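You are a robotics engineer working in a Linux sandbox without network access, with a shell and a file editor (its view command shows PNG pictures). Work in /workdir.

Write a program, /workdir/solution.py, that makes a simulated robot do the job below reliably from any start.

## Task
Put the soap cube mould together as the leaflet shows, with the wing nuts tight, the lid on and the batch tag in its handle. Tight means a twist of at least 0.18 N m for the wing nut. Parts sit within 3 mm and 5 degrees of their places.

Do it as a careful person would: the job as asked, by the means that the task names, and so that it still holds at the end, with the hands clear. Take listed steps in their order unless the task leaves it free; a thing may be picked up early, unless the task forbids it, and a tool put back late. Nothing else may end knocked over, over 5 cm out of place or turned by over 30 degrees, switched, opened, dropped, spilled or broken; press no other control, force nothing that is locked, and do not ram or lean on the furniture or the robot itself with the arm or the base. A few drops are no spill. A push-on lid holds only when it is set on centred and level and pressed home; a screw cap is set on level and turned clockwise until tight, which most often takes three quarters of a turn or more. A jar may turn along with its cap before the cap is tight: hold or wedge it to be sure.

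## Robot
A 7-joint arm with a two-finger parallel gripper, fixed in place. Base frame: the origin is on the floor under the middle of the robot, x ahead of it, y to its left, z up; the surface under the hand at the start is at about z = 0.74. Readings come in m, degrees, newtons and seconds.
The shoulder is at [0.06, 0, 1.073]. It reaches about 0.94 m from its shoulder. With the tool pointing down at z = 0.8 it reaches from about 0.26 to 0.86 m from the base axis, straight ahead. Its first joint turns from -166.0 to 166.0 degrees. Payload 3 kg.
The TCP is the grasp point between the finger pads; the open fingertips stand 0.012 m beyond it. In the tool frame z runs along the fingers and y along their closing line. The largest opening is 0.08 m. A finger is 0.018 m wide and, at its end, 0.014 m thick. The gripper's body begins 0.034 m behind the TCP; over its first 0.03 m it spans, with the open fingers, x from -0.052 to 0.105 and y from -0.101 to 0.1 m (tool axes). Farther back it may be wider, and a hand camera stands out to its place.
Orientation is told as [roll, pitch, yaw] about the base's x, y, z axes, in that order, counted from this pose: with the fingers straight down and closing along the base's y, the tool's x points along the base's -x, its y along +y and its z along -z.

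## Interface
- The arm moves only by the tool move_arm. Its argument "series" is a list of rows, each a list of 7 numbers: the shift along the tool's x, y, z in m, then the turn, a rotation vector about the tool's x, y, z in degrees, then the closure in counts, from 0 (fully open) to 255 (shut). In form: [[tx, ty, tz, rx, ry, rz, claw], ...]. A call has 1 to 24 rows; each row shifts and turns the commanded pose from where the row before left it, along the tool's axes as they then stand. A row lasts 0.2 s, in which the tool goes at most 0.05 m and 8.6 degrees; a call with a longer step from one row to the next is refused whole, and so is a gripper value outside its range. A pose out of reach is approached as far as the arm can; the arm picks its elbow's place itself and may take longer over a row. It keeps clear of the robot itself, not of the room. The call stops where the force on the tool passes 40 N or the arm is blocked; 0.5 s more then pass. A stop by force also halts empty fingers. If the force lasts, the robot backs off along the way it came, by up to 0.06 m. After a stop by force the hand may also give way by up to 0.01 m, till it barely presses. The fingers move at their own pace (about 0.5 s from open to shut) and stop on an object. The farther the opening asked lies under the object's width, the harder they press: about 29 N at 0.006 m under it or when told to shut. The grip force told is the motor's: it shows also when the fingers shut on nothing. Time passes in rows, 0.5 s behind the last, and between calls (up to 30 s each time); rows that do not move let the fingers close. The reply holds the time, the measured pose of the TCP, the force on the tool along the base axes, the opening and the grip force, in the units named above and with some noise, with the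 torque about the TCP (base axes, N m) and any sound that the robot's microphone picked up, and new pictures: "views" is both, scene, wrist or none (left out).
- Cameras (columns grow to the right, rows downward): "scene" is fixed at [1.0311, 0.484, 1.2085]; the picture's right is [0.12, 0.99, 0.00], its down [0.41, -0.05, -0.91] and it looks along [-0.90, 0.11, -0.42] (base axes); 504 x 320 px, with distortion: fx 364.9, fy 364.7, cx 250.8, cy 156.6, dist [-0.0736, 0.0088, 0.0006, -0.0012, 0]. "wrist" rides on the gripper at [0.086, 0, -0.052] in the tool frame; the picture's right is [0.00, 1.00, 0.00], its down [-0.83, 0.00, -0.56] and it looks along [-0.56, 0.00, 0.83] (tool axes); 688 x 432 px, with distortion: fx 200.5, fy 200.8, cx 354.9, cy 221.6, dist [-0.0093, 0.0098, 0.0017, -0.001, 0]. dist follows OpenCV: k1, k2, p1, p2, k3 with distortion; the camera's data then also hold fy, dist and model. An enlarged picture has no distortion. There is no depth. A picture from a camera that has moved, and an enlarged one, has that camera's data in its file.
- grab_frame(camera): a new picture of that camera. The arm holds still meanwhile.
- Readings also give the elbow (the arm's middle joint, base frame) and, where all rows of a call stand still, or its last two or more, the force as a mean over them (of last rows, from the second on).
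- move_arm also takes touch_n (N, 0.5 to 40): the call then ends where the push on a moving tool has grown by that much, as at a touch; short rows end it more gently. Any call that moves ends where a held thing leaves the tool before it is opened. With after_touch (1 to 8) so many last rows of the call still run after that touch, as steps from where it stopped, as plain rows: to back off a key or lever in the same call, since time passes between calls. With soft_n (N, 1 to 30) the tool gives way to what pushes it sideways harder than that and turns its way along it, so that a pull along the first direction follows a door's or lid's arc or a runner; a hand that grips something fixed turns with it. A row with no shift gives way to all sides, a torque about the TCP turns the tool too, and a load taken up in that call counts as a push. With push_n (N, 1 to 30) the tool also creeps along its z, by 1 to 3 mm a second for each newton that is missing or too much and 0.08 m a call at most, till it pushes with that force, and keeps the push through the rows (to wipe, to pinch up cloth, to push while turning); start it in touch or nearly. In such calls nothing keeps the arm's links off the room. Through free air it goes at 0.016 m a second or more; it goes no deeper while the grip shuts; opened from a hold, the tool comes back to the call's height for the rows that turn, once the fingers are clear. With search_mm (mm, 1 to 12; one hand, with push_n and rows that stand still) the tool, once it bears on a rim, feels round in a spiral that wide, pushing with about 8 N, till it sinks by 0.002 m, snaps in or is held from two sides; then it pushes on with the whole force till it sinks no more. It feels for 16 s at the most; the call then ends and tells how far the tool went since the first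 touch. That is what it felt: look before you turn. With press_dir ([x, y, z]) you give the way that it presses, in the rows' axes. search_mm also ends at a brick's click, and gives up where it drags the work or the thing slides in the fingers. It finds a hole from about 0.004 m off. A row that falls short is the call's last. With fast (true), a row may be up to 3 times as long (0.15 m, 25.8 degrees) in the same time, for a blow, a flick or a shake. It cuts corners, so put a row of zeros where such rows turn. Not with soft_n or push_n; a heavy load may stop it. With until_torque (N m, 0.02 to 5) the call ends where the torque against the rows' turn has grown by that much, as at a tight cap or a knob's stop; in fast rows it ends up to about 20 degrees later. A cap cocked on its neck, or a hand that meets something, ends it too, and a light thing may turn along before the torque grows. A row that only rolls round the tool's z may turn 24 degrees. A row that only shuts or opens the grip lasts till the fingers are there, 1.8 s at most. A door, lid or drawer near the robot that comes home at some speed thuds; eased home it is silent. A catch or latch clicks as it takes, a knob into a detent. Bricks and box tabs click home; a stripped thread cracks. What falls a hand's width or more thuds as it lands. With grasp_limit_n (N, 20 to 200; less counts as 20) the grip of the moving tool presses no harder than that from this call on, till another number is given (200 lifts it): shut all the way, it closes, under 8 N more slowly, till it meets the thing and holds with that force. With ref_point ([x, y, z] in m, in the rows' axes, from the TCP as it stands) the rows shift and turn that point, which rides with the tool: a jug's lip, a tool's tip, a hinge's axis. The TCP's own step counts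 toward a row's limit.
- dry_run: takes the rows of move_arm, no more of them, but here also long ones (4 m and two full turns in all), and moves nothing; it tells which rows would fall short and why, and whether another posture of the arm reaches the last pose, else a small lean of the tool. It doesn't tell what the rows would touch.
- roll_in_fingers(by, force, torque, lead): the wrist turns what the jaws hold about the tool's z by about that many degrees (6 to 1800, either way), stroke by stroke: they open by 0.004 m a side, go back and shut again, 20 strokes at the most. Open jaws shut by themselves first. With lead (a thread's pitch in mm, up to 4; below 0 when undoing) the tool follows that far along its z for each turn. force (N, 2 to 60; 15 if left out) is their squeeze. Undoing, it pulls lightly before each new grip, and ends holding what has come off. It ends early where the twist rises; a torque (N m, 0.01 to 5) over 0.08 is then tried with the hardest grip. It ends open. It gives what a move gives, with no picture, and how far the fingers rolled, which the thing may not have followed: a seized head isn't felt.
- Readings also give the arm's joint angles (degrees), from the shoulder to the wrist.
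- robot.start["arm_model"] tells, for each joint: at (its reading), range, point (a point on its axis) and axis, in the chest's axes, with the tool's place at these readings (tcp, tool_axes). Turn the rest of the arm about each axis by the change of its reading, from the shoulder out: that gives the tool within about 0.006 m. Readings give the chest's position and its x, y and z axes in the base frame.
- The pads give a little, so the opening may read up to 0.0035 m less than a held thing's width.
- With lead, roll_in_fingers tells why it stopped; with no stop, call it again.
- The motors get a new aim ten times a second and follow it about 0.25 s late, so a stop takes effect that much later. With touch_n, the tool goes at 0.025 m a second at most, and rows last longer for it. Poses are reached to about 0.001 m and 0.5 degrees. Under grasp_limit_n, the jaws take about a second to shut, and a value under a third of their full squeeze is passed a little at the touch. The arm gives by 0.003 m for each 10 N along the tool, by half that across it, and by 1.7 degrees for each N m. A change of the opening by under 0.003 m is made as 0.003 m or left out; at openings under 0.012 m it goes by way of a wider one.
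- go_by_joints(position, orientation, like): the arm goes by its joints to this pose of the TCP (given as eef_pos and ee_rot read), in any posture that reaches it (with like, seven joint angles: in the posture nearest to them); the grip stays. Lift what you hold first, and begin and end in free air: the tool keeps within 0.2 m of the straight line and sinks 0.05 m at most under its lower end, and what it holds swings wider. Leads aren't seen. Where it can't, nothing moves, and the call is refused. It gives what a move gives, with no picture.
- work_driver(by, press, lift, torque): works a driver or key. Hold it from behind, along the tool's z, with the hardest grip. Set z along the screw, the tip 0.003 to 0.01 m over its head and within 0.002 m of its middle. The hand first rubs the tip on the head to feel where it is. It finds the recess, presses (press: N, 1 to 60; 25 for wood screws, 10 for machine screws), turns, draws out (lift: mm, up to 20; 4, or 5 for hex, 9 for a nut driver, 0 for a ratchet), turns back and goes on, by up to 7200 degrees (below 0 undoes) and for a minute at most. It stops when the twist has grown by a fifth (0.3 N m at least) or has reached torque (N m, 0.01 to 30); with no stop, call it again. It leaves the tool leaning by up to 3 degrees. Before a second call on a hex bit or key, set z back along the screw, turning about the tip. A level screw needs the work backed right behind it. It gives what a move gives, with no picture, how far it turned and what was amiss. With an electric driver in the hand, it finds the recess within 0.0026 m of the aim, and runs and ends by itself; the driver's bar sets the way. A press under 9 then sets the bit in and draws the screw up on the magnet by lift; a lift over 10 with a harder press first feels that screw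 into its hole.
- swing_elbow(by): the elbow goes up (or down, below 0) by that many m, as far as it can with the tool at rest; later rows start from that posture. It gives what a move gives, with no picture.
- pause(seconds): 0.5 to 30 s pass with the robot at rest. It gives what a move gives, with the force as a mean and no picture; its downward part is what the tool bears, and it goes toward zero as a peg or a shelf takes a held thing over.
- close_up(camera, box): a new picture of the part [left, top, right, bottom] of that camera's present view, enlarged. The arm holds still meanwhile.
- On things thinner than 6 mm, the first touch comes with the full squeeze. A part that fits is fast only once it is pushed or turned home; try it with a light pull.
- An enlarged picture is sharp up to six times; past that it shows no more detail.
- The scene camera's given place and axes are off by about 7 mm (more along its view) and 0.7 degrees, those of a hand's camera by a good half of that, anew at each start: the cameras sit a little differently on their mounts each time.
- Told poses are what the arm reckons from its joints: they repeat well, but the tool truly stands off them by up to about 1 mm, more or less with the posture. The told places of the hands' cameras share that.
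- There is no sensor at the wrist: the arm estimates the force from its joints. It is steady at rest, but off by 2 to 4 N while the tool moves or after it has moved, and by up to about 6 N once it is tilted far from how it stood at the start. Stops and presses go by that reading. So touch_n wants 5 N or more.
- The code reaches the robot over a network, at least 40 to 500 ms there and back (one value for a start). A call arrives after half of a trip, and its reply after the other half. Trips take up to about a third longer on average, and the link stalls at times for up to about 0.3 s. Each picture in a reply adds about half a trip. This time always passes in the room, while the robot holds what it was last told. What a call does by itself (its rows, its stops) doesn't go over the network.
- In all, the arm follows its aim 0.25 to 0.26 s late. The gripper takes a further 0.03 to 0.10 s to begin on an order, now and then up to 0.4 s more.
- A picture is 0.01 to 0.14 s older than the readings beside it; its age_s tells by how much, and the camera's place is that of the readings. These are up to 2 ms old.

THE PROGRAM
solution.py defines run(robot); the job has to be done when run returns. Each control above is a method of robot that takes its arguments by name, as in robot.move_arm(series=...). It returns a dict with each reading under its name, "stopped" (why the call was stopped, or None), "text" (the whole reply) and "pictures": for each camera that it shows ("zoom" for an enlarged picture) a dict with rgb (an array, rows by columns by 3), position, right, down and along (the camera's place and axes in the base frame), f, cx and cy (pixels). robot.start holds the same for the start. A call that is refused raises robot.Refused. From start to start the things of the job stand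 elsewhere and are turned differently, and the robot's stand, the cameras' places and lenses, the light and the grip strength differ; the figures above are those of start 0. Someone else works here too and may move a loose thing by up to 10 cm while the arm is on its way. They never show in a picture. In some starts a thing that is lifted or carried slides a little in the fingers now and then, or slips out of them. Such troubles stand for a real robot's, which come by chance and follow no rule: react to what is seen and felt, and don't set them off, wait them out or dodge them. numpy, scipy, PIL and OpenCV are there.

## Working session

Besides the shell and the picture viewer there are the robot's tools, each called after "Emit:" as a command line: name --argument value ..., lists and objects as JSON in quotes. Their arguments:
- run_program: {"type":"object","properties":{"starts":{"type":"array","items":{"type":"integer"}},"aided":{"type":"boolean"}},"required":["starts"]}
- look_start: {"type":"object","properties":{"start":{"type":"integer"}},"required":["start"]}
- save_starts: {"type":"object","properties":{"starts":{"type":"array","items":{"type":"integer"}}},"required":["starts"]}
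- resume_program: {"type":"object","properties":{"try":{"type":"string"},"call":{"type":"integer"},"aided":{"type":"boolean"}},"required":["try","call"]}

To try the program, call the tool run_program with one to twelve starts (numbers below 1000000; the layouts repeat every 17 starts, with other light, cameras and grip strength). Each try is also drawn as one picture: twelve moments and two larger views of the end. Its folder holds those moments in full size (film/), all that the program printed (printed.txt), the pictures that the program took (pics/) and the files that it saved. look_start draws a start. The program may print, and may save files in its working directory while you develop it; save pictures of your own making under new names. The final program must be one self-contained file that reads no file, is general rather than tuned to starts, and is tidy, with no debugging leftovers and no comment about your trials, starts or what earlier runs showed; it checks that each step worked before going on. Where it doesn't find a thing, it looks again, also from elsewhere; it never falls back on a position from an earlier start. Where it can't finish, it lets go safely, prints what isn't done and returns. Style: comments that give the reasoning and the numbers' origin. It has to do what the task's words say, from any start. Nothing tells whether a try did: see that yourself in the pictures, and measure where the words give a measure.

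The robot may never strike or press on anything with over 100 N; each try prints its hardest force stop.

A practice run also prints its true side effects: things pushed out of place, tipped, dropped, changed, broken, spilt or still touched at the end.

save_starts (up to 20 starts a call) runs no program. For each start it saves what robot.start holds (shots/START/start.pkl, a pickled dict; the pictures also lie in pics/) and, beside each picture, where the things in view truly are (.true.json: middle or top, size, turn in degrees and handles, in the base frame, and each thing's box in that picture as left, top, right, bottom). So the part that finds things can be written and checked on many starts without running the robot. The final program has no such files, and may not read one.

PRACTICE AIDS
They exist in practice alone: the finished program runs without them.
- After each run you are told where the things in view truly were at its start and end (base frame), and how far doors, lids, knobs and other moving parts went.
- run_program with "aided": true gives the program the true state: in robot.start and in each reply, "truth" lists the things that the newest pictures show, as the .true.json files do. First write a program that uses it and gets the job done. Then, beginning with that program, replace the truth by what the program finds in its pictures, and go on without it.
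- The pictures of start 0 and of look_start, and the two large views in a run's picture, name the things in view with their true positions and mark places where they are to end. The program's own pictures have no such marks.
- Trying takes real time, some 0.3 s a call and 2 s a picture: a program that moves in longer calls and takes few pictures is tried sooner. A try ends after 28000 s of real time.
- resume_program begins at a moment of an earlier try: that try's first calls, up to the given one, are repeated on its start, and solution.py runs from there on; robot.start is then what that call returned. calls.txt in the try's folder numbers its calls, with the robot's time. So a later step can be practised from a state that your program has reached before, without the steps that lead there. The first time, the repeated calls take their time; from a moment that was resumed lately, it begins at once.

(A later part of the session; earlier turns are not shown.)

```bash
cd /workdir; cat src/g_job.py dev/x_aided.py dev/build.py; cat runs/011_start0/printed.txt
```

```text
# ----------------------------------------------------------------------------------------- the job

class Bench:
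    """What is known of the things on the table, and the looks that keep that up to date."""

    def __init__(self, arm):
        self.arm, self.base = arm, None
        self.loose = []  # parts on the table, in the robot's frame
        self.built = []  # parts in the mould, in the base's frame

    def mould(self, base=None):
        base = self.base if base is None else base
        return [Part(BASE, base), *(Part(part.shape, base @ part.place) for part in self.built)]

    def outline(self):
        return apply(self.base, BASE.corners())

    def calibrate(self):
        """Six views of the base, turned and leaning against each other, show how the hand camera sits."""
        arm, views = self.arm, []
        for yaw, lean, slant in ((0, 0, 20), (0, 20, 0), (90, -20, 42), (90, 0, 20), (180, 20, 0), (180, 0, 20)):
            arm.fly(arm.viewpoint(self.base[:3, 3], yaw_of(self.base) + yaw, 0.26, lean, slant))
            arm.rows([np.zeros(6)])
            views.append(arm.look(self.outline()))
        base, arm.mount = calibrate(views, self.base, arm.mount)
        self.base = standing(base[:3, 3], yaw_of(base))
        view = arm.look_from_room(apply(self.base, 1.3 * BASE.corners()))
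        spread = (0.01, 0.01, 0.01, 0.7, 0.7, 0.7)
        fit = fit_part(Part(BASE, self.base), [view], spread, (0.025, 0.025, 0.02, 0, 0, 0))
        fit = fit_part(Part(BASE, fit.place), [view], spread, (0.004, 0.004, 0.004, 0, 0, 1.5))
        dbg('room camera', mmdeg(to_step(inv(self.base) @ fit.place)), fit.support)
        if fit.support > 0.4:
            arm.room_camera = self.base @ inv(fit.place) @ arm.room_camera

    def look_at_mould(self, part):
        """Both cameras on the mould and one more part; each sees well across the other's line of sight."""
        points = np.concatenate([self.outline(), part.corners()])
        return [self.arm.look(points), self.arm.look_from_room(points)]

    def fit_mould(self, views, freedom):
        """Fits the mould and one more part together, so that the cameras' errors cancel between them."""
        mould = self.mould()
        freedoms = [Freedom(mould, (0.003, 0.003, 0.001, 0.15, 0.15, 1), (0.004, 0.004, 0, 0, 0, 1))]
        freedoms += [Freedom(mould + freedom.parts, (0.001, 0.001, 0.001, 0.15, 0.15, 0.15), view=view) for view in views[1:]]
        # Built parts have some 0.6 mm of play.
        freedoms += [Freedom([part], (0.3 * MM, 0.3 * MM, 0, 0, 0, 0.12)) for part in mould[1:]]
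        fit = Fit(views, [*freedoms, freedom])
        dbg('  mould', mmdeg(freedoms[0].step), fit.support_of(mould), '| part', mmdeg(freedom.step), fit.support_of(freedom.parts), fit.found(freedom.parts))
        if fit.support_of(mould) < 0.35:
            raise Trouble('the mould is not where it was')
        return fit

    def adopt(self, fit):
        """Keeps what a fit found of the mould. Returns the base as the hand camera saw it; the height
        and level that are kept are the calibrated ones."""
        base = fit.place
        for part, seen in zip(self.built, fit.parts[1:]):
            part.place = inv(base) @ fit.place_of(seen)
        self.base = standing((*base[:2, 3], self.base[2, 3]), yaw_of(base))
        return base

    def target(self, seat):
        """The seat on the base, with each of its ends carried along by the guide that is nearest to it."""
        guides = [part for part in self.built if part.shape is seat.guide]
        if not guides:
            return seat.place
        ends = apply(seat.place, np.outer((-0.5, 0.5), (seat.shape.size[0], 0, 0)))
        for end in ends:
            guide = min(guides, key=lambda part: np.linalg.norm(part.seat[:3, 3] - end))
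            end[:] = apply(guide.place @ inv(guide.seat), end)
        return standing((*ends.mean(axis=0)[:2], seat.place[2, 3]), heading(ends[1] - ends[0]))


class Builder:
    """Takes the parts that drop into their seats, and puts them there."""
    TOUCH = 10  # N; the force reading wanders by up to 4 N in a move

    def __init__(self, arm, bench):
        self.arm, self.bench = arm, bench

    def make_room(self):
        """Beside a standing wall the hand can't get down to a bar, so such a bar is laid on the other one first."""
        arm, bench = self.arm, self.bench
        walls = [Part(seat.shape, bench.base @ seat.place) for seat in WALLS_AND_DIVIDERS if seat.shape is LONG_WALL]
        bars = [part for part in bench.loose if part.shape is BAR]
        shut_in = [bar for bar in bars if not any(grasps_on(arm, bar, walls))]
        if len(shut_in) != 1 or len(bars) != 2:
            return
        bar, lower = shut_in[0], next(part for part in bars if part not in shut_in)
        others = [part for part in bench.loose if part is not bar]
        target = raised(lower.place, BAR_HEIGHT * MM)
        grasp, way = plan(arm, bar, target, BOTH_WAYS, 0, others + bench.mould())
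        self.take(bar, grasp, others)
        tool = target @ way @ grasp.tool
        arm.travel(raised(tool, 0.01))
        arm.move(raised(tool, -2 * MM), speed=0.025, touch_n=6)
        arm.jaws(grasp.opening)
        bar.place = target @ way

    def put_in(self, seat):
        bench = self.bench
        target = bench.base @ bench.target(seat)

        def effort(part):
            """The upper of two stacked parts goes first, then the one that needs no turning round, then the nearest."""
            swing = min(abs(wrap(yaw_of(target @ way) - yaw_of(part.place))) for way in seat.ways)
            return -round(part.place[2, 3] / 0.01), swing > 120, distance(part.place, target)

        part = min((part for part in bench.loose if part.shape is seat.shape), key=effort)
        others = [p for p in bench.loose if p is not part]
        grasp, way = plan(self.arm, part, target, seat.ways, seat.entry, others + bench.mould())
        dbg('=====', seat.shape.name, 'grasp', round(grasp.along * 1e3), grasp.pitch, grasp.roll, 'yaw', round(tool_yaw(grasp.at(part.place))), 'way', yaw_of(way), 't', self.arm.reply['t'])
        in_hand = self.take(part, grasp, others)
        bench.loose.remove(part)
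        place = self.insert(seat, way, in_hand)
        self.arm.jaws(grasp.opening)
        self.check(seat, way, place)

    def take(self, part, grasp, others):
        """Returns the part's pose in the tool's frame."""
        arm = self.arm
        arm.travel(arm.within_reach(raised(grasp.at(part.place), 0.06)))
        arm.jaws(0.05)
        view = arm.look(part.corners())
        lean = 3 if part.shape in RACKED else 0.2
        fit = fit_part(part, [view], (0.003, 0.003, 0.7 * MM, lean, 0.2, 1.5), (0.005, 0.005, 0, 0, 0, 2), others)
        dbg('  part ', mmdeg(fit.freedoms[0].step), fit.support, len(fit.weights))
        if fit.support < 0.35:
            raise Trouble(f'the {part.shape.name} is not where it was')
        part.place = standing(fit.place[:3, 3], yaw_of(fit.place))
        tool = grasp.at(part.place)
        arm.jaws(grasp.opening + 0.08 * np.sin(np.radians(abs(grasp.roll))))
        if arm.move(arm.within_reach(tool @ shift(z=-0.025))) or arm.move(tool, speed=0.025, touch_n=self.TOUCH, rest=1):
            raise Trouble(f'the fingers met something beside the {part.shape.name}')
        arm.jaws(0)
        dbg('  grip', arm.opening * 1e3, arm.reply['gripper_force'], arm.force, arm.torque, mmdeg(to_step(inv(tool) @ arm.tool)))
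        arm.move(arm.within_reach(raised(tool, 0.025)), speed=0.04)
        dbg('  lifted', arm.opening * 1e3, arm.force, arm.torque)
        if not max(grasp.width - 3.5 * MM, 0.5 * MM) < arm.opening < grasp.width + 2 * MM:
            raise Trouble(f'the fingers missed the {part.shape.name}')
        return inv(grasp.tool)

    def see_in_hand(self, shape, in_hand):
        """The base as the hand camera sees it, and the held part's pose in the tool's frame.

        Mostly a part is where it was gripped. It can also have slid between the pads; that is only
        believed where it explains clearly more edges.
        """
        bench = self.bench
        views = bench.look_at_mould(Part(shape, self.arm.tool @ in_hand))
        tool = views[0].tool
        held = Part(shape, tool @ in_hand)
        firm = bench.fit_mould(views, Freedom([held], (0.7 * MM, 0.7 * MM, 0.7 * MM, 0.5, 0.4, 0.5), pivot=tool))
        slid = bench.fit_mould(views, Freedom([held], (0.005, 0.7 * MM, 0.005, 0.5, 4, 0.5), (0.008, 0, 0.008, 0, 5, 0), tool))
        fit = slid if slid.found([held])[0] > 1.05 * firm.found([held])[0] + 2 else firm
        return bench.adopt(fit), inv(tool) @ fit.place_of(held)

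    def insert(self, seat, way, in_hand):
        """Lowers the held part into its seat. Returns its place there."""
        arm, bench = self.arm, self.bench

        def tool_over(base, height):
            return base @ raised(bench.target(seat) @ way, height) @ inv(in_hand)

        arm.travel(arm.within_reach(tool_over(bench.base, seat.entry + 0.02)))
        for attempt in range(3):
            base, in_hand = self.see_in_hand(seat.shape, in_hand)
            arm.move(tool_over(base, seat.entry + 0.003), speed=0.06, rest=1)
            arm.settle(tool_over(base, seat.entry + 0.003))
            down = shift(*(-(seat.entry + 0.006) * base[:3, 2])) @ arm.aim
            arm.move(down, speed=0.025, touch_n=self.TOUCH)
            place = inv(base) @ arm.tool @ in_hand
            dbg('  down ', mmdeg(to_step(inv(bench.target(seat) @ way) @ place)), arm.force, arm.torque)
            if place[2, 3] - seat.place[2, 3] < 2 * MM:
                return place
            arm.move(arm.within_reach(tool_over(base, seat.entry + 0.01)), speed=0.05, rest=1)
        raise Trouble(f'the {seat.shape.name} would not go in')

    def check(self, seat, way, place):
        arm, bench = self.arm, self.bench
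        arm.move(arm.within_reach(raised(arm.aim, 0.03)), arm.overhead(arm.aim), rest=1)
        part = Part(seat.shape, bench.base @ bench.target(seat) @ way)
        fit = bench.fit_mould([arm.look(bench.outline())], Freedom([part], (0.001, 0.001, 0.001, 0.7, 0.7, 0.5)))
        found = inv(bench.adopt(fit)) @ fit.place_of(part)
        dbg('  check', mmdeg(to_step(inv(seat.place @ way) @ found)))
        bench.built.append(Part(seat.shape, standing((*found[:2, 3], seat.place[2, 3]), yaw_of(found)), seat.place @ way))
SH={'long mould wall':LONG_WALL,'short mould wall':SHORT_WALL,'long divider':LONG_DIVIDER,'short divider':SHORT_DIVIDER,'clamp bar':BAR,'mould lid':LID,'batch tag':TAG,'wing nut':NUT}
def aided_bench(robot,arm):
    bench=Bench(arm); T=robot.start['truth']
    b=[t for t in T if t['name']=='cube mould base'][0]
    bench.base=standing((*b['centre'][:2],.769),b['yaw'])
    for t in T:
        if t['name'] in SH:
            s=SH[t['name']]; c=np.array(t['centre'])-(0,0,s.size[2]/2)
            bench.loose.append(Part(s,standing(c,t['yaw']-(90 if s is BAR else 0))))
    return bench
def run(robot):
    arm=Arm(robot); bench=aided_bench(robot,arm); z=bench.base[2,3]
    bench.calibrate()
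    for p in bench.loose: p.place=raised(p.place,bench.base[2,3]-z)
    B=Builder(arm,bench)
    try:
        B.make_room()
        for seat in WALLS_AND_DIVIDERS+BARS: B.put_in(seat)
    finally:
        _pk.dump((arm.mount,arm.room_camera,bench.base,[(p.shape.name,p.place,p.seat) for p in bench.built],[(p.shape.name,p.place) for p in bench.loose]),open('state.pkl','wb'))
"""build.py [extra.py] : dev build (with recorder); build.py --final : clean build"""
import sys,glob,re
src=''.join(open(f).read() for f in sorted(glob.glob('/workdir/src/*.py')))
if '--final' in sys.argv:
    out=[l for l in src.split('\n') if not l.strip().startswith('dbg(')]
    src='\n'.join(out).rstrip('\n')+'\n'
else:
    for f in sys.argv[1:]: src+='\n'+open(f).read()
    src+=open('/workdir/dev/rec.py').read()
compile(src,'solution.py','exec'); open('/workdir/solution.py','w').write(src)
[18|11]   mount [ 0.28  2.38 -4.28 -0.29 -0.18  0.  ] base [165.56 669.3  769.64] tilt 0.1 rms 0.45 1.07
[19|13] room camera [  1.37 -19.73   6.81  -0.25   0.31   0.8 ] 0.87
[23|14]   part  [ 0.91 -0.25  0.14 -0.   -0.01 -0.07] 0.85 91
[27|14]   grip 35.4 29.1 [-1.5  0.8 -0.9] [-0.16 -0.07  0.22] [-0.29  1.45 -0.21 -0.2  -0.1   0.23]
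[28|14]   lifted 35.4 [ 0.4 -0.5 -1.5] [ 0.02 -0.02  0.09]
[32|14]    stopped: stopped in row 3: the force on the tool changed by as much as was asked; the commanded pose now lies on the row's line, as far along as the tool got [-1.   1.3  1.1] [-0.1  -0.04  0.17] 0.04
[33|14] ===== long wall grasp 0 0 0 yaw 0 way 0.0 t 40.1
[38|15]   part  [ 0.42 -0.04  0.57  0.07  0.08 -0.02] 0.93 129
[42|15]   grip 19.7 29.2 [ 0.2  0.1 -1.5] [ 0.09 -0.16  0.2 ] [ 0.12  0.24  0.41  0.1  -0.1   0.28]
[43|15]   lifted 19.7 [ 1.1 -0.8 -2.1] [0.19 0.17 0.16]
[48|16]   mould [ 0.    0.29  0.04 -0.08  0.02 -0.07] 0.9 | part [ 0.06 -0.   -0.11  0.05  0.06 -0.12] 0.89 (np.float64(215.25084820850316), np.int64(243))
[48|17]   mould [ 0.    0.29  0.04 -0.08  0.02 -0.07] 0.9 | part [ 0.06 -0.   -0.11  0.05  0.06 -0.12] 0.89 (np.float64(215.15775776298608), np.int64(243))
[49|17]    settle [ 0.52  0.35  0.22 -0.07 -0.14 -0.08]
[50|17]    settle [ 0.11 -0.34 -0.58  0.43  0.36 -0.08]
[52|17]   down  [-0.42 -0.11  0.32 -0.07  0.34 -0.08] [-1.3 -2.5  4.3] [ 0.03 -0.03  0.22]
[55|18]   mould [ 0.16 -0.17  0.25 -0.02  0.08  0.04] 0.9 | part [ 0.36 -0.22  0.16  0.09  0.08 -0.07] 0.88 (np.float64(126.03023554944116), np.int64(144))
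[55|18]   check [ 0.24 -0.04 -0.08  0.11  0.01 -0.11]
[55|18] ===== long wall grasp 0 0 0 yaw 180 way 0.0 t 70.5
[59|19]   part  [-0.57  0.24  0.43  0.08  0.04 -0.06] 0.92 128
[63|19]   grip 19.7 28.7 [ 0.9 -0.4  0.3] [-0.09  0.06  0.13] [ 0.33 -0.04 -0.12  0.    0.    0.04]
[64|19]   lifted 19.7 [ 1.8 -0.8 -2.3] [ 0.06  0.23 -0.01]
[69|20]   mould [ 0.12  0.22  0.17  0.01 -0.07 -0.02] 0.92 | part [ 0.02  0.11  0.25  0.73 -0.05 -0.05] 0.89 (np.float64(142.30350119801716), np.int64(159))
[69|21]   mould [ 0.12  0.23  0.15  0.02 -0.06 -0.02] 0.92 | part [-0.16  0.11  0.35  0.73 -0.06 -0.05] 0.89 (np.float64(142.5323268811378), np.int64(160))
[70|21]    settle [-0.5  -0.04  0.26 -0.32  0.11  0.02]
[71|21]    settle [-0.1   0.36  0.16  0.28 -0.09  0.12]
[73|21]    stopped: stopped in row 15: the force on the tool changed by as much as was asked; the commanded pose now lies on the row's line, as far along as the tool got [ 0.7 -1.3  1.5] [ 0.19 -0.01  0.2 ] 0.02
[73|21]   down  [ 0.01  0.07 -0.14  0.28  0.09  0.02] [ 0.7 -1.3  1.5] [ 0.19 -0.01  0.2 ]
[76|22]   mould [-0.01 -0.28 -0.17 -0.08 -0.08  0.02] 0.91 | part [0.25 0.75 0.09 0.09 0.07 0.03] 0.88 (np.float64(127.30281696104778), np.int64(145))
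[76|22]   check [ 0.26  0.47  0.17  0.01 -0.01  0.  ]
[76|22] ===== short wall grasp 0 0 0 yaw 90 way 0.0 t 100.5
[80|23]   part  [ 0.7   0.26  0.73  0.02  0.02 -0.02] 0.94 71
[84|23]   grip 11.2 28.8 [ 0.1 -0.2 -1.1] [-0.05  0.04  0.13] [-0.2   0.66 -0.23  0.1  -0.1  -0.02]
[85|23]   lifted 11.2 [-0.3  0.7  0.3] [ 0.02 -0.04 -0.02]
[90|24]   mould [-0.09 -0.27  0.19 -0.15 -0.06  0.06] 0.89 | part [ 0.43  0.08  0.22  0.65  0.03 -0.06] 0.87 (np.float64(102.36530473633862), np.int64(118))
[90|25]   mould [-0.09 -0.27  0.19 -0.14 -0.06  0.06] 0.89 | part [ 0.44  0.08  0.23  0.65  0.04 -0.06] 0.87 (np.float64(102.4504874028288), np.int64(118))
[91|25]    settle [ 0.16 -1.89  0.42  0.21  0.02 -0.24]
[92|25]    settle [-0.22  0.32 -0.05  0.11 -0.09 -0.04]
[94|25]   down  [-0.84  0.02  0.05  0.19 -0.09  0.16] [-0.9 -4.   6.8] [0.05 0.03 0.1 ]
[97|26]   mould [-0.18  0.1   0.35 -0.15 -0.06 -0.01] 0.89 | part [ 0.56 -0.13  0.26 -0.02  0.24  0.12] 0.85 (np.float64(49.95057280521913), np.int64(59))
[97|26]   check [ 0.81 -0.29 -0.21 -0.09  0.39  0.02]
[97|26] ===== short wall grasp 0 0 0 yaw 90 way 0.0 t 128.7
[101|27]   part  [-0.64 -0.39  0.39 -0.04 -0.07 -0.02] 0.95 71
[105|27]   grip 11.2 29.2 [ 0.3 -0.1 -0.4] [ 0.01 -0.07  0.22] [ 1.06 -0.52 -0.57 -0.1   0.   -0.32]
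[106|27]   lifted 11.2 [-1.  -0.7 -0.9] [ 0.16 -0.09  0.01]
[111|28]   mould [ 0.36  0.23  0.41 -0.11 -0.07  0.06] 0.89 | part [-0.63  0.04  0.14 -0.17 -0.03  0.13] 0.85 (np.float64(133.97237235396148), np.int64(157))
[111|29]   mould [ 0.36  0.23  0.41 -0.11 -0.07  0.06] 0.89 | part [-0.66  0.04  0.16 -0.18 -0.03  0.13] 0.85 (np.float64(134.0666668469585), np.int64(157))
[112|29]    settle [ 0.04 -0.79 -0.06 -0.16  0.14 -0.02]
[113|29]    settle [ 0.14  0.11  0.04 -0.16 -0.16 -0.12]
[115|29]   down  [-0.12  0.25  0.04  0.24 -0.04 -0.22] [-0.5 -1.3  4.8] [ 0.09 -0.02  0.14]
[118|30]   mould [-0.13 -0.03  0.08 -0.16  0.02 -0.02] 0.89 | part [-0.02  0.27  0.39 -0.12  0.42 -0.08] 0.91 (np.float64(59.4105259888098), np.int64(65))
[118|30]   check [-0.05  0.27  0.28 -0.14  0.26 -0.23]
[118|30] ===== long divider grasp -18 -4 0 yaw 0 way 0.0 t 158.1
[122|31]   part  [ 0.28 -0.59  0.9  -0.35  0.07 -0.06] 0.95 129
[126|31]   grip 2.7 29.4 [-0.6  1.6 -0.8] [-0.04 -0.04  0.14] [ 0.11 -0.43 -1.07  0.2  -0.1   0.04]
[127|31]   lifted 2.7 [ 0.2 -0.9 -2. ] [0.13 0.07 0.04]
[132|32]   mould [-0.28  0.16  0.43 -0.05 -0.   -0.08] 0.88 | part [ 0.21  0.04  1.19  0.28  0.16 -0.05] 0.84 (np.float64(176.56373104709513), np.int64(211))
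[132|33]   mould [-0.21  0.09  0.32  0.06 -0.02 -0.09] 0.88 | part [ 2.33  0.11  2.13  0.17  0.07 -0.07] 0.79 (np.float64(164.40109673771804), np.int64(208))
[133|33]    settle [ 0.24 -0.64 -0.07  0.06 -0.36 -0.03]
[134|33]    settle [-0.63  0.35  0.3   0.06  0.14 -0.03]
[136|33]   down  [-0.52  0.73 -0.74  0.07 -0.04 -0.03] [-1.8 -0.9  3.5] [-0.12 -0.19  0.16]
[139|34]   mould [-0.   -0.17 -0.04 -0.04  0.03  0.  ] 0.89 | part [-0.22  0.31 -0.19 -0.26  0.13 -0.02] 0.93 (np.float64(141.3003878705162), np.int64(152))
[139|34]   check [-0.52  1.09 -0.14 -0.22  0.1   0.2 ]
[139|34] ===== long divider grasp -53 -8 4 yaw 179 way 0.0 t 185.3
[143|35]   part  [ 0.59 -0.58  0.66  0.3   0.05 -0.06] 0.82 138
[147|35]   grip 2.4 29.2 [ 0.9 -0.1  0. ] [0.23 0.04 0.06] [ 0.09  0.09 -0.49 -0.04  0.22 -0.03]
[148|35]   lifted 2.4 [-0.7 -0.8 -0.4] [ 0.18 -0.14 -0.04]
[153|36]   mould [ 0.32  0.27  0.06 -0.01 -0.03 -0.  ] 0.86 | part [ 0.1   0.1   0.65  0.13 -0.31 -0.02] 0.89 (np.float64(191.56300316833077), np.int64(215))
[153|37]   mould [ 0.32  0.28  0.01  0.06 -0.03 -0.01] 0.86 | part [-1.    0.09  1.09  0.18 -0.25 -0.02] 0.88 (np.float64(189.48015250185148), np.int64(215))
[154|37]    settle [-0.6   0.57  0.11 -0.19  0.34  0.37]
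[155|37]    settle [ 0.39 -0.43  0.25  0.01 -0.06 -0.32]
[157|37]   down  [ 0.1   0.4  -0.35  0.04 -0.06 -0.02] [-0.3 -0.6  3.9] [-0.14 -0.04  0.08]
[160|38]   mould [ 0.15 -0.34 -0.37  0.02 -0.04 -0.01] 0.83 | part [ 0.04 -0.29 -0.18  0.26 -0.14  0.04] 0.92 (np.float64(147.61379569923224), np.int64(160))
[160|38]   check [-0.55  0.73  0.2   0.24 -0.1   0.23]
[160|38] ===== short divider grasp 32 0 0 yaw 90 way 180.0 t 216.3
[164|39]   part  [-0.6  -0.5   0.47 -0.28 -0.01 -0.05] 0.97 90
[168|39]   grip 2.4 29.2 [ 1.  -1.4  0.1] [0.16 0.11 0.08] [ 0.4  -0.57 -0.29 -0.1   0.1  -0.15]
[169|39]   lifted 2.4 [-0.8 -0.4  0.3] [ 0.12 -0.15  0.  ]
[174|40]   mould [ 0.14  0.38  0.4  -0.03 -0.07  0.03] 0.85 | part [0.07 0.05 0.31 0.2  0.07 0.03] 0.91 (np.float64(155.1694543824492), np.int64(170))
[174|41]   mould [ 0.14  0.38  0.39 -0.03 -0.07  0.03] 0.85 | part [0.07 0.05 0.32 0.2  0.08 0.03] 0.91 (np.float64(154.86273586424858), np.int64(170))
[175|41]    settle [-0.31 -0.82  0.6  -0.27 -0.01  0.14]
[176|41]    settle [-0.11  0.48 -0.5   0.23  0.09  0.24]
[178|41]   down  [-0.35  0.82 -0.7   0.23  0.01 -0.16] [-0.5  0.9  2.3] [ 0.03 -0.06  0.14]
[181|42]   mould [0.03 0.11 0.34 0.01 0.08 0.03] 0.83 | part [ 0.23  0.69  0.31 -0.04 -0.04 -0.14] 0.93 (np.float64(73.09869971833338), np.int64(79))
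[181|42]   check [ 0.53  0.37 -0.11  0.04 -0.05 -0.31]
[181|42] ===== short divider grasp 32 0 0 yaw 90 way 180.0 t 246.1
[185|43]   part  [-0.81 -0.47  0.32 -0.28 -0.   -0.01] 0.97 90
[189|43]   grip 2.4 29.0 [-0.4 -1.2 -0.7] [ 0.18 -0.01  0.13] [-0.71 -0.73 -0.14  0.2   0.2  -0.11]
[190|43]   lifted 2.4 [-0.1 -2.7 -1.2] [0.39 0.06 0.05]
[195|44]   mould [-0.01  0.02  0.37 -0.   -0.03 -0.01] 0.86 | part [0.92 0.01 0.12 0.22 0.02 0.06] 0.92 (np.float64(153.93672583638107), np.int64(167))
[195|45]   mould [-0.01  0.02  0.37 -0.01 -0.03 -0.01] 0.86 | part [0.94 0.01 0.12 0.22 0.01 0.07] 0.92 (np.float64(153.9374968515335), np.int64(167))
[196|45]    settle [ 0.37  0.57 -0.12 -0.14 -0.03  0.1 ]
[197|45]    settle [-0.53 -0.33 -0.12 -0.14 -0.03  0.1 ]
[199|45]   down  [-0.23  0.81 -0.74  0.36  0.13  0.1 ] [-1.  -0.1  4. ] [-0.22 -0.08  0.11]
[202|46]   mould [-0.1  -0.27  0.25  0.01  0.07  0.  ] 0.81 | part [ 0.52  0.43  0.06 -0.19  0.17  0.04] 0.93 (np.float64(69.90816177033308), np.int64(75))
[202|46]   check [ 0.49  0.16 -0.22 -0.12  0.16 -0.22]
[202|46] ===== short divider grasp 0 0 0 yaw 90 way 0.0 t 279.2
[206|47]   part  [-0.83 -0.41  0.48 -0.06  0.01  0.01] 0.95 96
[210|47]   grip 2.4 29.2 [-0.2 -1.8 -0.6] [0.13 0.01 0.1 ] [-0.63 -0.09  0.53 -0.1   0.1  -0.09]
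[211|47]   lifted 2.4 [ 1.1  0.6 -0.6] [-0.12  0.12 -0.02]
[216|48]   mould [ 0.19 -0.41  0.43 -0.14 -0.02  0.  ] 0.87 | part [ 0.67  0.06 -0.65  0.29 -0.09 -0.  ] 0.89 (np.float64(141.13636436396564), np.int64(158))
[216|49]   mould [ 0.18 -0.41  0.44 -0.13 -0.02 -0.  ] 0.87 | part [ 0.72  0.05 -0.71  0.3  -0.14  0.  ] 0.9 (np.float64(141.65956321730556), np.int64(158))
[217|49]    settle [-0.21  0.2  -0.43  0.23 -0.27 -0.31]
[218|49]    settle [-0.22 -0.11  0.37 -0.18  0.13  0.09]
[220|49]   down  [ 0.16  0.3  -0.43 -0.18  0.07  0.09] [0.1 2.7 2.2] [-0.23  0.05  0.08]
[223|50]   mould [-0.63 -0.03  0.26 -0.14 -0.01  0.05] 0.84 | part [-0.27  0.69  0.17 -0.17 -0.17  0.09] 0.95 (np.float64(67.79581043093967), np.int64(71))
[223|50]   check [-0.39  0.32 -0.09 -0.16 -0.31 -0.05]
[223|50] ===== short divider grasp 0 0 0 yaw 90 way 0.0 t 308.5
[227|51]   part  [-0.58 -0.57  0.38 -0.11  0.   -0.02] 0.92 57
[231|51]   grip 2.4 29.5 [ 0.5  0.2 -0.4] [ 0.04 -0.05  0.19] [-1.28  0.27  0.42 -0.   -0.3  -0.12]
[232|51]   lifted 2.4 [-1.2  0.2  0.6] [ 0.11 -0.16  0.02]
[237|52]   mould [ 0.14 -0.    0.35 -0.15 -0.03 -0.01] 0.87 | part [ 1.64  0.1  -0.37  0.35  0.23 -0.  ] 0.91 (np.float64(143.11305959469968), np.int64(157))
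[237|53]   mould [ 0.14 -0.01  0.36 -0.15 -0.04 -0.02] 0.87 | part [ 1.71  0.09 -0.41  0.36  0.23 -0.  ] 0.91 (np.float64(143.0487455850161), np.int64(157))
[238|53]    settle [ 0.16 -0.87 -0.25 -0.22 -0.28  0.15]
[239|53]    settle [-0.05 -0.27  0.05  0.18 -0.18 -0.25]
[241|53]   down  [ 0.3   0.42 -0.96  0.18 -0.42  0.25] [ 1.7 -0.6  4. ] [0.17 0.22 0.15]
[244|54]   mould [-0.16  0.02 -0.1  -0.11  0.01 -0.02] 0.85 | part [-0.41  0.47 -0.04 -0.22 -0.09  0.15] 0.96 (np.float64(68.90464151679068), np.int64(72))
[244|54]   check [-0.5   0.43  0.07 -0.23 -0.2   0.09]
[244|54] ===== clamp bar grasp 0 0 0 yaw 0 way 180.0 t 336.6
[248|55]   part  [-1.    0.41  0.5   0.01  0.13  0.42] 0.89 91
[252|55]   grip 35.4 28.4 [ 1.   0.1 -0.7] [0.04 0.06 0.17] [ 0.8   0.09  0.05  0.1  -0.   -0.38]
[253|55]   lifted 35.4 [ 0.7  1.  -0.2] [-0.02  0.05  0.08]
[258|56]   mould [ 0.45  0.86  0.48 -0.02 -0.02 -0.01] 0.89 | part [-0.65 -0.    0.23 -0.43  0.12  0.35] 0.9 (np.float64(145.89455089747767), np.int64(163))
[258|57]   mould [ 0.45  0.86  0.47 -0.02 -0.02 -0.01] 0.89 | part [-0.66 -0.    0.24 -0.42  0.12  0.35] 0.9 (np.float64(145.9707108520536), np.int64(163))
[259|57]    settle [ 0.37 -0.31 -0.5  -0.1  -0.34  0.35]
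[260|57]    settle [-1.13 -0.11  0.    0.1   0.16  0.05]
[262|57]   down  [-0.52 -0.16 -0.2   0.2  -0.06 -0.25] [-0.8 -3.8  4. ] [ 0.3  -0.16  0.25]
[265|58]   mould [-0.21 -0.45  0.31 -0.   -0.08  0.02] 0.86 | part [ 0.14 -0.1   0.89 -0.03  0.27 -0.2 ] 0.79 (np.float64(67.47595706664704), np.int64(85))
[265|58]   check [-0.27  0.17  0.41 -0.11  0.28 -0.22]
[265|58] ===== clamp bar grasp 0 0 0 yaw 0 way 180.0 t 368.7
[269|59]   part  [-0.13  0.02  0.53  0.01  0.16  0.06] 0.88 91
[273|59]   grip 35.4 28.9 [1.2 0.1 0. ] [0.03 0.08 0.07] [ 0.17 -0.62  0.57 -0.    0.3   0.06]
[274|59]   lifted 35.4 [ 2.3 -0.8 -0.5] [ 0.19  0.24 -0.01]
[279|60]   mould [-0.25  0.89  0.55 -0.08 -0.17  0.01] 0.88 | part [-0.02  0.04 -0.43 -0.42 -0.31 -0.13] 0.91 (np.float64(155.97776487818084), np.int64(172))
[279|61]   mould [-0.26  0.89  0.56 -0.09 -0.17  0.  ] 0.88 | part [-0.02  0.04 -0.44 -0.42 -0.32 -0.14] 0.91 (np.float64(156.04171767539475), np.int64(172))
[280|61]    settle [0.02 0.77 0.31 0.25 0.13 0.31]
[281|61]    settle [ 0.23 -0.53 -0.39 -0.25 -0.27 -0.09]
[283|61]    stopped: stopped in row 5: the force on the tool changed by as much as was asked; the commanded pose now lies on the row's line, as far along as the tool got [-2.2 -0.4 -0.7] [ 0.04 -0.19  0.11] 0.04
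[283|61]   down  [-0.59 -0.15  3.51  0.35  0.37  0.3 ] [-2.2 -0.4 -0.7] [ 0.04 -0.19  0.11]
[286|62]   mould [-0.08 -0.24  0.47 -0.11 -0.14 -0.01] 0.88 | part [-0.25  0.01 -0.21 -0.2   1.91  0.02] 0.89 (np.float64(155.23933717730316), np.int64(174))
[286|63]   mould [-0.1  -0.23  0.49 -0.09 -0.14 -0.01] 0.88 | part [-0.28  0.01 -0.26 -0.16  1.99  0.01] 0.9 (np.float64(160.23029757685168), np.int64(178))
[287|63]    settle [ 0.98  0.31 -0.79 -0.23  0.39 -0.22]
[288|63]    settle [-0.67 -0.47  0.77 -0.22 -0.11  0.09]
[290|63]    stopped: stopped in row 5: the force on the tool changed by as much as was asked; the commanded pose now lies on the row's line, as far along as the tool got [ 1.  -0.5 -0.1] [0.03 0.08 0.12] 0.04
[290|63]   down  [-0.33  0.05  3.25  0.08  0.01 -0.21] [ 1.  -0.5 -0.1] [0.03 0.08 0.12]
[293|64]   mould [-0.13 -0.19  0.36 -0.06 -0.14  0.01] 0.89 | part [ 0.2  -0.06 -0.38 -0.4  -2.01  0.01] 0.89 (np.float64(151.75586390255856), np.int64(171))
[293|65]   mould [-0.12 -0.19  0.35 -0.08 -0.14  0.01] 0.89 | part [ 0.22 -0.05 -0.36 -0.41 -2.11 -0.  ] 0.89 (np.float64(152.30193149720623), np.int64(171))
[294|65]    settle [0.42 0.05 0.25 0.17 0.26 0.18]
[295|65]    settle [ 0.12  0.34 -0.16 -0.03 -0.15 -0.21]
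[297|65]    stopped: stopped in row 5: the force on the tool changed by as much as was asked; the commanded pose now lies on the row's line, as far along as the tool got [ 0.1 -0.8  0.9] [ 0.21  0.06 -0.02] 0.04
[297|65]   down  [-0.93 -0.29  6.35 -0.03  0.14 -0.02] [ 0.1 -0.8  0.9] [ 0.21  0.06 -0.02]
Traceback (most recent call last):
  File "solution.py", line 1120, in run
    try: _inner(_REC)
         ~~~~~~^^^^^^
  File "solution.py", line 1081, in run
    for seat in WALLS_AND_DIVIDERS+BARS: B.put_in(seat)
                                         ~~~~~~~~^^^^^^
  File "solution.py", line 991, in put_in
    place = self.insert(seat, way, in_hand)
  File "solution.py", line 1053, in insert
    raise Trouble(f'the {seat.shape.name} would not go in')
<run_path>.Trouble: the clamp bar would not go in

real s 502 cpu 16
```

```bash
cd /workdir; cat dev/rec.py dev/dv.py dev/sf.py; ls runs/011_start0 runs/011_start0/film; tail -30 runs/011_start0/calls.txt | cut -c1-200
```

```text
# ---- development recorder (not part of the final program)
import pickle as _pk, traceback as _tb, time as _tm
class Recorder:
    def __init__(s,robot):
        s.r=robot; s.Refused=robot.Refused; s.start=robot.start; s.log=[('start',{},s._strip(robot.start))]; s.n=0; s.fits=[]
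    def _strip(s,rep):
        d=dict(rep); d['pictures']={k:{a:b for a,b in p.items() if a!='rgb'} for k,p in rep.get('pictures',{}).items()}; return d
    def __getattr__(s,name):
        def f(**k):
            try: rep=getattr(s.r,name)(**k)
            except s.r.Refused as e:
                s.log.append((name,k,{'refused':str(e)})); raise
            for p in rep.get('pictures',{}).values(): p['ordinal']=s.n; s.n+=1
            s.log.append((name,k,s._strip(rep))); return rep
        return f
    def save(s): _pk.dump(s.log,open('rec.pkl','wb')); _pk.dump(s.fits,open('fits.pkl','wb'))
_REC=None
def dbg(*a):
    np.set_printoptions(precision=2,suppress=True,linewidth=200)
    print(f'[{len(_REC.log)-1}|{len(_REC.fits)-1}]',*[round(float(x),2) if isinstance(x,(float,np.floating)) else x for x in a])
def mmdeg(step): return np.array(step)*[1e3,1e3,1e3,1,1,1]
_vi=View.__init__
def _v(self,picture,camera,tool=None,opening=0.): _vi(self,picture,camera,tool,opening); self.ordinal=picture.get('ordinal'); self._o=opening; self._t=tool
View.__init__=_v
_fi=Fit.__init__
def _f(self,views,freedoms,others=()):
    _fi(self,views,freedoms,others)
    nm=lambda L:[(t.shape.name,t.place.copy()) for t in L]
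    _REC.fits.append(dict(parts=nm(self.parts),views=[(v.ordinal,v.camera.copy(),v._t,v._o) for v in views],others=nm(others),support=self.support,call=len(_REC.log)-1,
        freedoms=[([self.parts.index(p) for p in f.parts],f.spread,f.search,f.pivot,None if f.view is None else views.index(f.view),f.step) for f in freedoms]))
Fit.__init__=_f
_inner=run
def run(robot):
    global _REC
    _REC=Recorder(robot); t0=_tm.time()
    try: _inner(_REC)
    except Exception: print(_tb.format_exc()[-700:])
    finally: _REC.save(); print('real s',round(_tm.time()-t0),'cpu',round(_tm.process_time()))
import sys,pickle,glob,json,time,os
for f in sorted(glob.glob('/workdir/src/*.py')): exec(compile(open(f).read(),f,'exec'))
from PIL import Image, ImageDraw
np.set_printoptions(precision=2,suppress=True,linewidth=170)
MT=pose((.086,-.0016,-.0518),Rotation.from_matrix(np.array([[0,1,0],[-.827,0,-.5622],[-.5622,0,.827]]).T).as_matrix())
def overlay(view,things,others=(),scale=2,crop=False,hand=False,gain=1.):
    im=cv2.resize(np.clip(view.rgb*gain,0,255).astype(np.uint8),None,fx=scale,fy=scale,interpolation=cv2.INTER_CUBIC)
    if hand and len(view.hand):
        u,v=np.meshgrid(np.arange(0,view.extent[0],4),np.arange(0,view.extent[1],4)); uv=np.c_[u.ravel(),v.ravel()]
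        P=apply(view.camera,np.c_[(uv-view.centre)/view.focal,np.ones(len(uv))])
        for q in uv[view.hidden(P,view.hand)]: cv2.circle(im,tuple(int(a) for a in (q+.5)*scale),1,(255,0,255),-1)
    e=Edges(view,things,others,.001) if things else None
    if e is not None and len(e.points):
        g,w=e.match(np.zeros(len(e.points)),np.hypot(1,.4*MM/e.pixel_size))
        for p,n,ww in zip(e.pixels,e.normals,w):
            t=np.array([n[1],-n[0]])*2.5/scale; a=((p-t+.5)*scale-.5)*16; b=((p+t+.5)*scale-.5)*16
            cv2.line(im,tuple(int(x) for x in a),tuple(int(x) for x in b),(0,255,0) if ww>.5 else (255,255,0) if ww>.15 else (255,0,0),1,cv2.LINE_AA,4)
        if crop:
            lo=np.maximum((e.pixels.min(0)-15)*scale,0).astype(int); hi=((e.pixels.max(0)+15)*scale).astype(int); im=im[lo[1]:hi[1],lo[0]:hi[0]]
    return im
def sheet(ims,out='/workdir/m1.png',width=1500,labels=None):
    x=y=h=0; pos=[]
    for i in ims:
        if x+i.shape[1]>width and x>0: x=0;y+=h+3;h=0
        pos.append((x,y)); x+=i.shape[1]+3; h=max(h,i.shape[0])
    W=Image.new('RGB',(max(p[0]+i.shape[1] for p,i in zip(pos,ims)),y+h)); d=ImageDraw.Draw(W)
    for k,(p,i) in enumerate(zip(pos,ims)):
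        W.paste(Image.fromarray(np.ascontiguousarray(i).astype(np.uint8)),p)
        if labels: d.text((p[0]+2,p[1]+2),str(labels[k]),fill=(255,255,0))
    W.save(out)
def mmdeg(step): return np.array(step)*[1e3,1e3,1e3,1,1,1]
def dbg(*a): print(*a)
def load(run,idx):
    "picture dict of call idx in a run folder"
    f=glob.glob(f'/workdir/runs/{run}/pics/{idx:03d}_*.json')[-1]; d=json.load(open(f)); d['rgb']=np.array(Image.open(f[:-5]+'.png').convert('RGB')); return d
def zooms(run): return [int(os.path.basename(f)[:3]) for f in sorted(glob.glob(f'/workdir/runs/{run}/pics/*_zoom.json'))]
def pics(run): return [int(os.path.basename(f)[:3]) for f in sorted(glob.glob(f'/workdir/runs/{run}/pics/*.json'))]
SHN={s.name:s for s in (BASE,LONG_WALL,SHORT_WALL,LONG_DIVIDER,SHORT_DIVIDER,BAR,LID,TAG,NUT)}
def rundir(run): return glob.glob(f'/workdir/runs/{run}*')[0]
def nth(run,k):
    f=sorted(glob.glob(rundir(run)+'/pics/*_zoom.json'),key=lambda f:int(os.path.basename(f).split('_')[0]))[k]; d=json.load(open(f)); d['rgb']=np.array(Image.open(f[:-5]+'.png').convert('RGB')); return d
def fits(run): return pickle.load(open(rundir(run)+'/fits.pkl','rb'))
def refit(run,k):
    "views, freedoms, others of a recorded fit"
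    f=fits(run)[k]; P=[Part(SHN[n],p) for n,p in f['parts']]; V=[View(nth(run,o),c,t,op) for o,c,t,op in f['views']]
    return V,[Freedom([P[i] for i in idx],sp,se,pv,None if v is None else V[v]) for idx,sp,se,pv,v,_ in f['freedoms']],[Part(SHN[n],p) for n,p in f['others']]
def show_fit(fit,scale=1.5,gain=1.2,crop=False):
    return [overlay(v,[Part(p.shape,fit.place_of(p,v)) for p in fit.parts],fit.others,scale=scale,gain=gain,crop=crop) for v in fit.views]
"""sf.py run scale fit... : overlays of recorded fits (redone with the present code) -> m1.png"""
from dv import *
run=sys.argv[1]; ims=[];lab=[]
for k in sys.argv[3:]:
    g=Fit(*refit(run,int(k))); print(k,[mmdeg(f.step) for f in (g.freedoms[0],g.freedoms[-1])],round(g.support,2))
    ims+=show_fit(g,float(sys.argv[2])); lab+=[f"{k} {g.parts[-1].shape.name} {g.support:.2f}"]*len(g.views)
sheet(ims,width=2100,labels=lab)
runs/011_start0:
calls.txt
film
film.png
fits.pkl
pics
printed.txt
rec.pkl
solution.py
state.pkl

runs/011_start0/film:
00_0s.png
01_23s.png
02_48s.png
03_67s.png
04_94s.png
05_118s.png
06_149s.png
07_191s.png
08_238s.png
09_284s.png
10_358s.png
11_419s.png
269 379.3 s close_up
270 380.1 s move_arm
271 381.1 s move_arm
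272 383.1 s move_arm
273 384.5 s move_arm
274 385.9 s move_arm
275 387.7 s move_arm
276 394.4 s go_by_joints
277 395.8 s move_arm
278 395.8 s close_up
279 395.9 s close_up
280 397.9 s move_arm
281 399.1 s move_arm
282 400.3 s move_arm
283 402.1 s move_arm
284 403.5 s move_arm
285 403.6 s close_up
286 403.7 s close_up
287 405.7 s move_arm
288 406.9 s move_arm
289 408.0 s move_arm
290 409.9 s move_arm
291 411.2 s move_arm
292 411.3 s close_up
293 411.4 s close_up
294 413.5 s move_arm
295 414.6 s move_arm
296 415.8 s move_arm
297 417.5 s move_arm
298 418.9 s move_arm
```

```bash
cd /workdir/dev; python3 sf.py 011 1.2 58 60 62 64
```

```text
58 [array([-0.21, -0.45,  0.31, -0.  , -0.08,  0.02]), array([ 0.14, -0.1 ,  0.89, -0.03,  0.27, -0.2 ])] 0.86
60 [array([-0.25,  0.89,  0.55, -0.08, -0.17,  0.01]), array([-0.02,  0.04, -0.43, -0.42, -0.31, -0.13])] 0.88
62 [array([-0.08, -0.24,  0.47, -0.11, -0.14, -0.01]), array([-0.25,  0.01, -0.21, -0.2 ,  1.91,  0.02])] 0.89
64 [array([-0.13, -0.19,  0.36, -0.06, -0.14,  0.01]), array([ 0.2 , -0.06, -0.38, -0.4 , -2.01,  0.01])] 0.89
```

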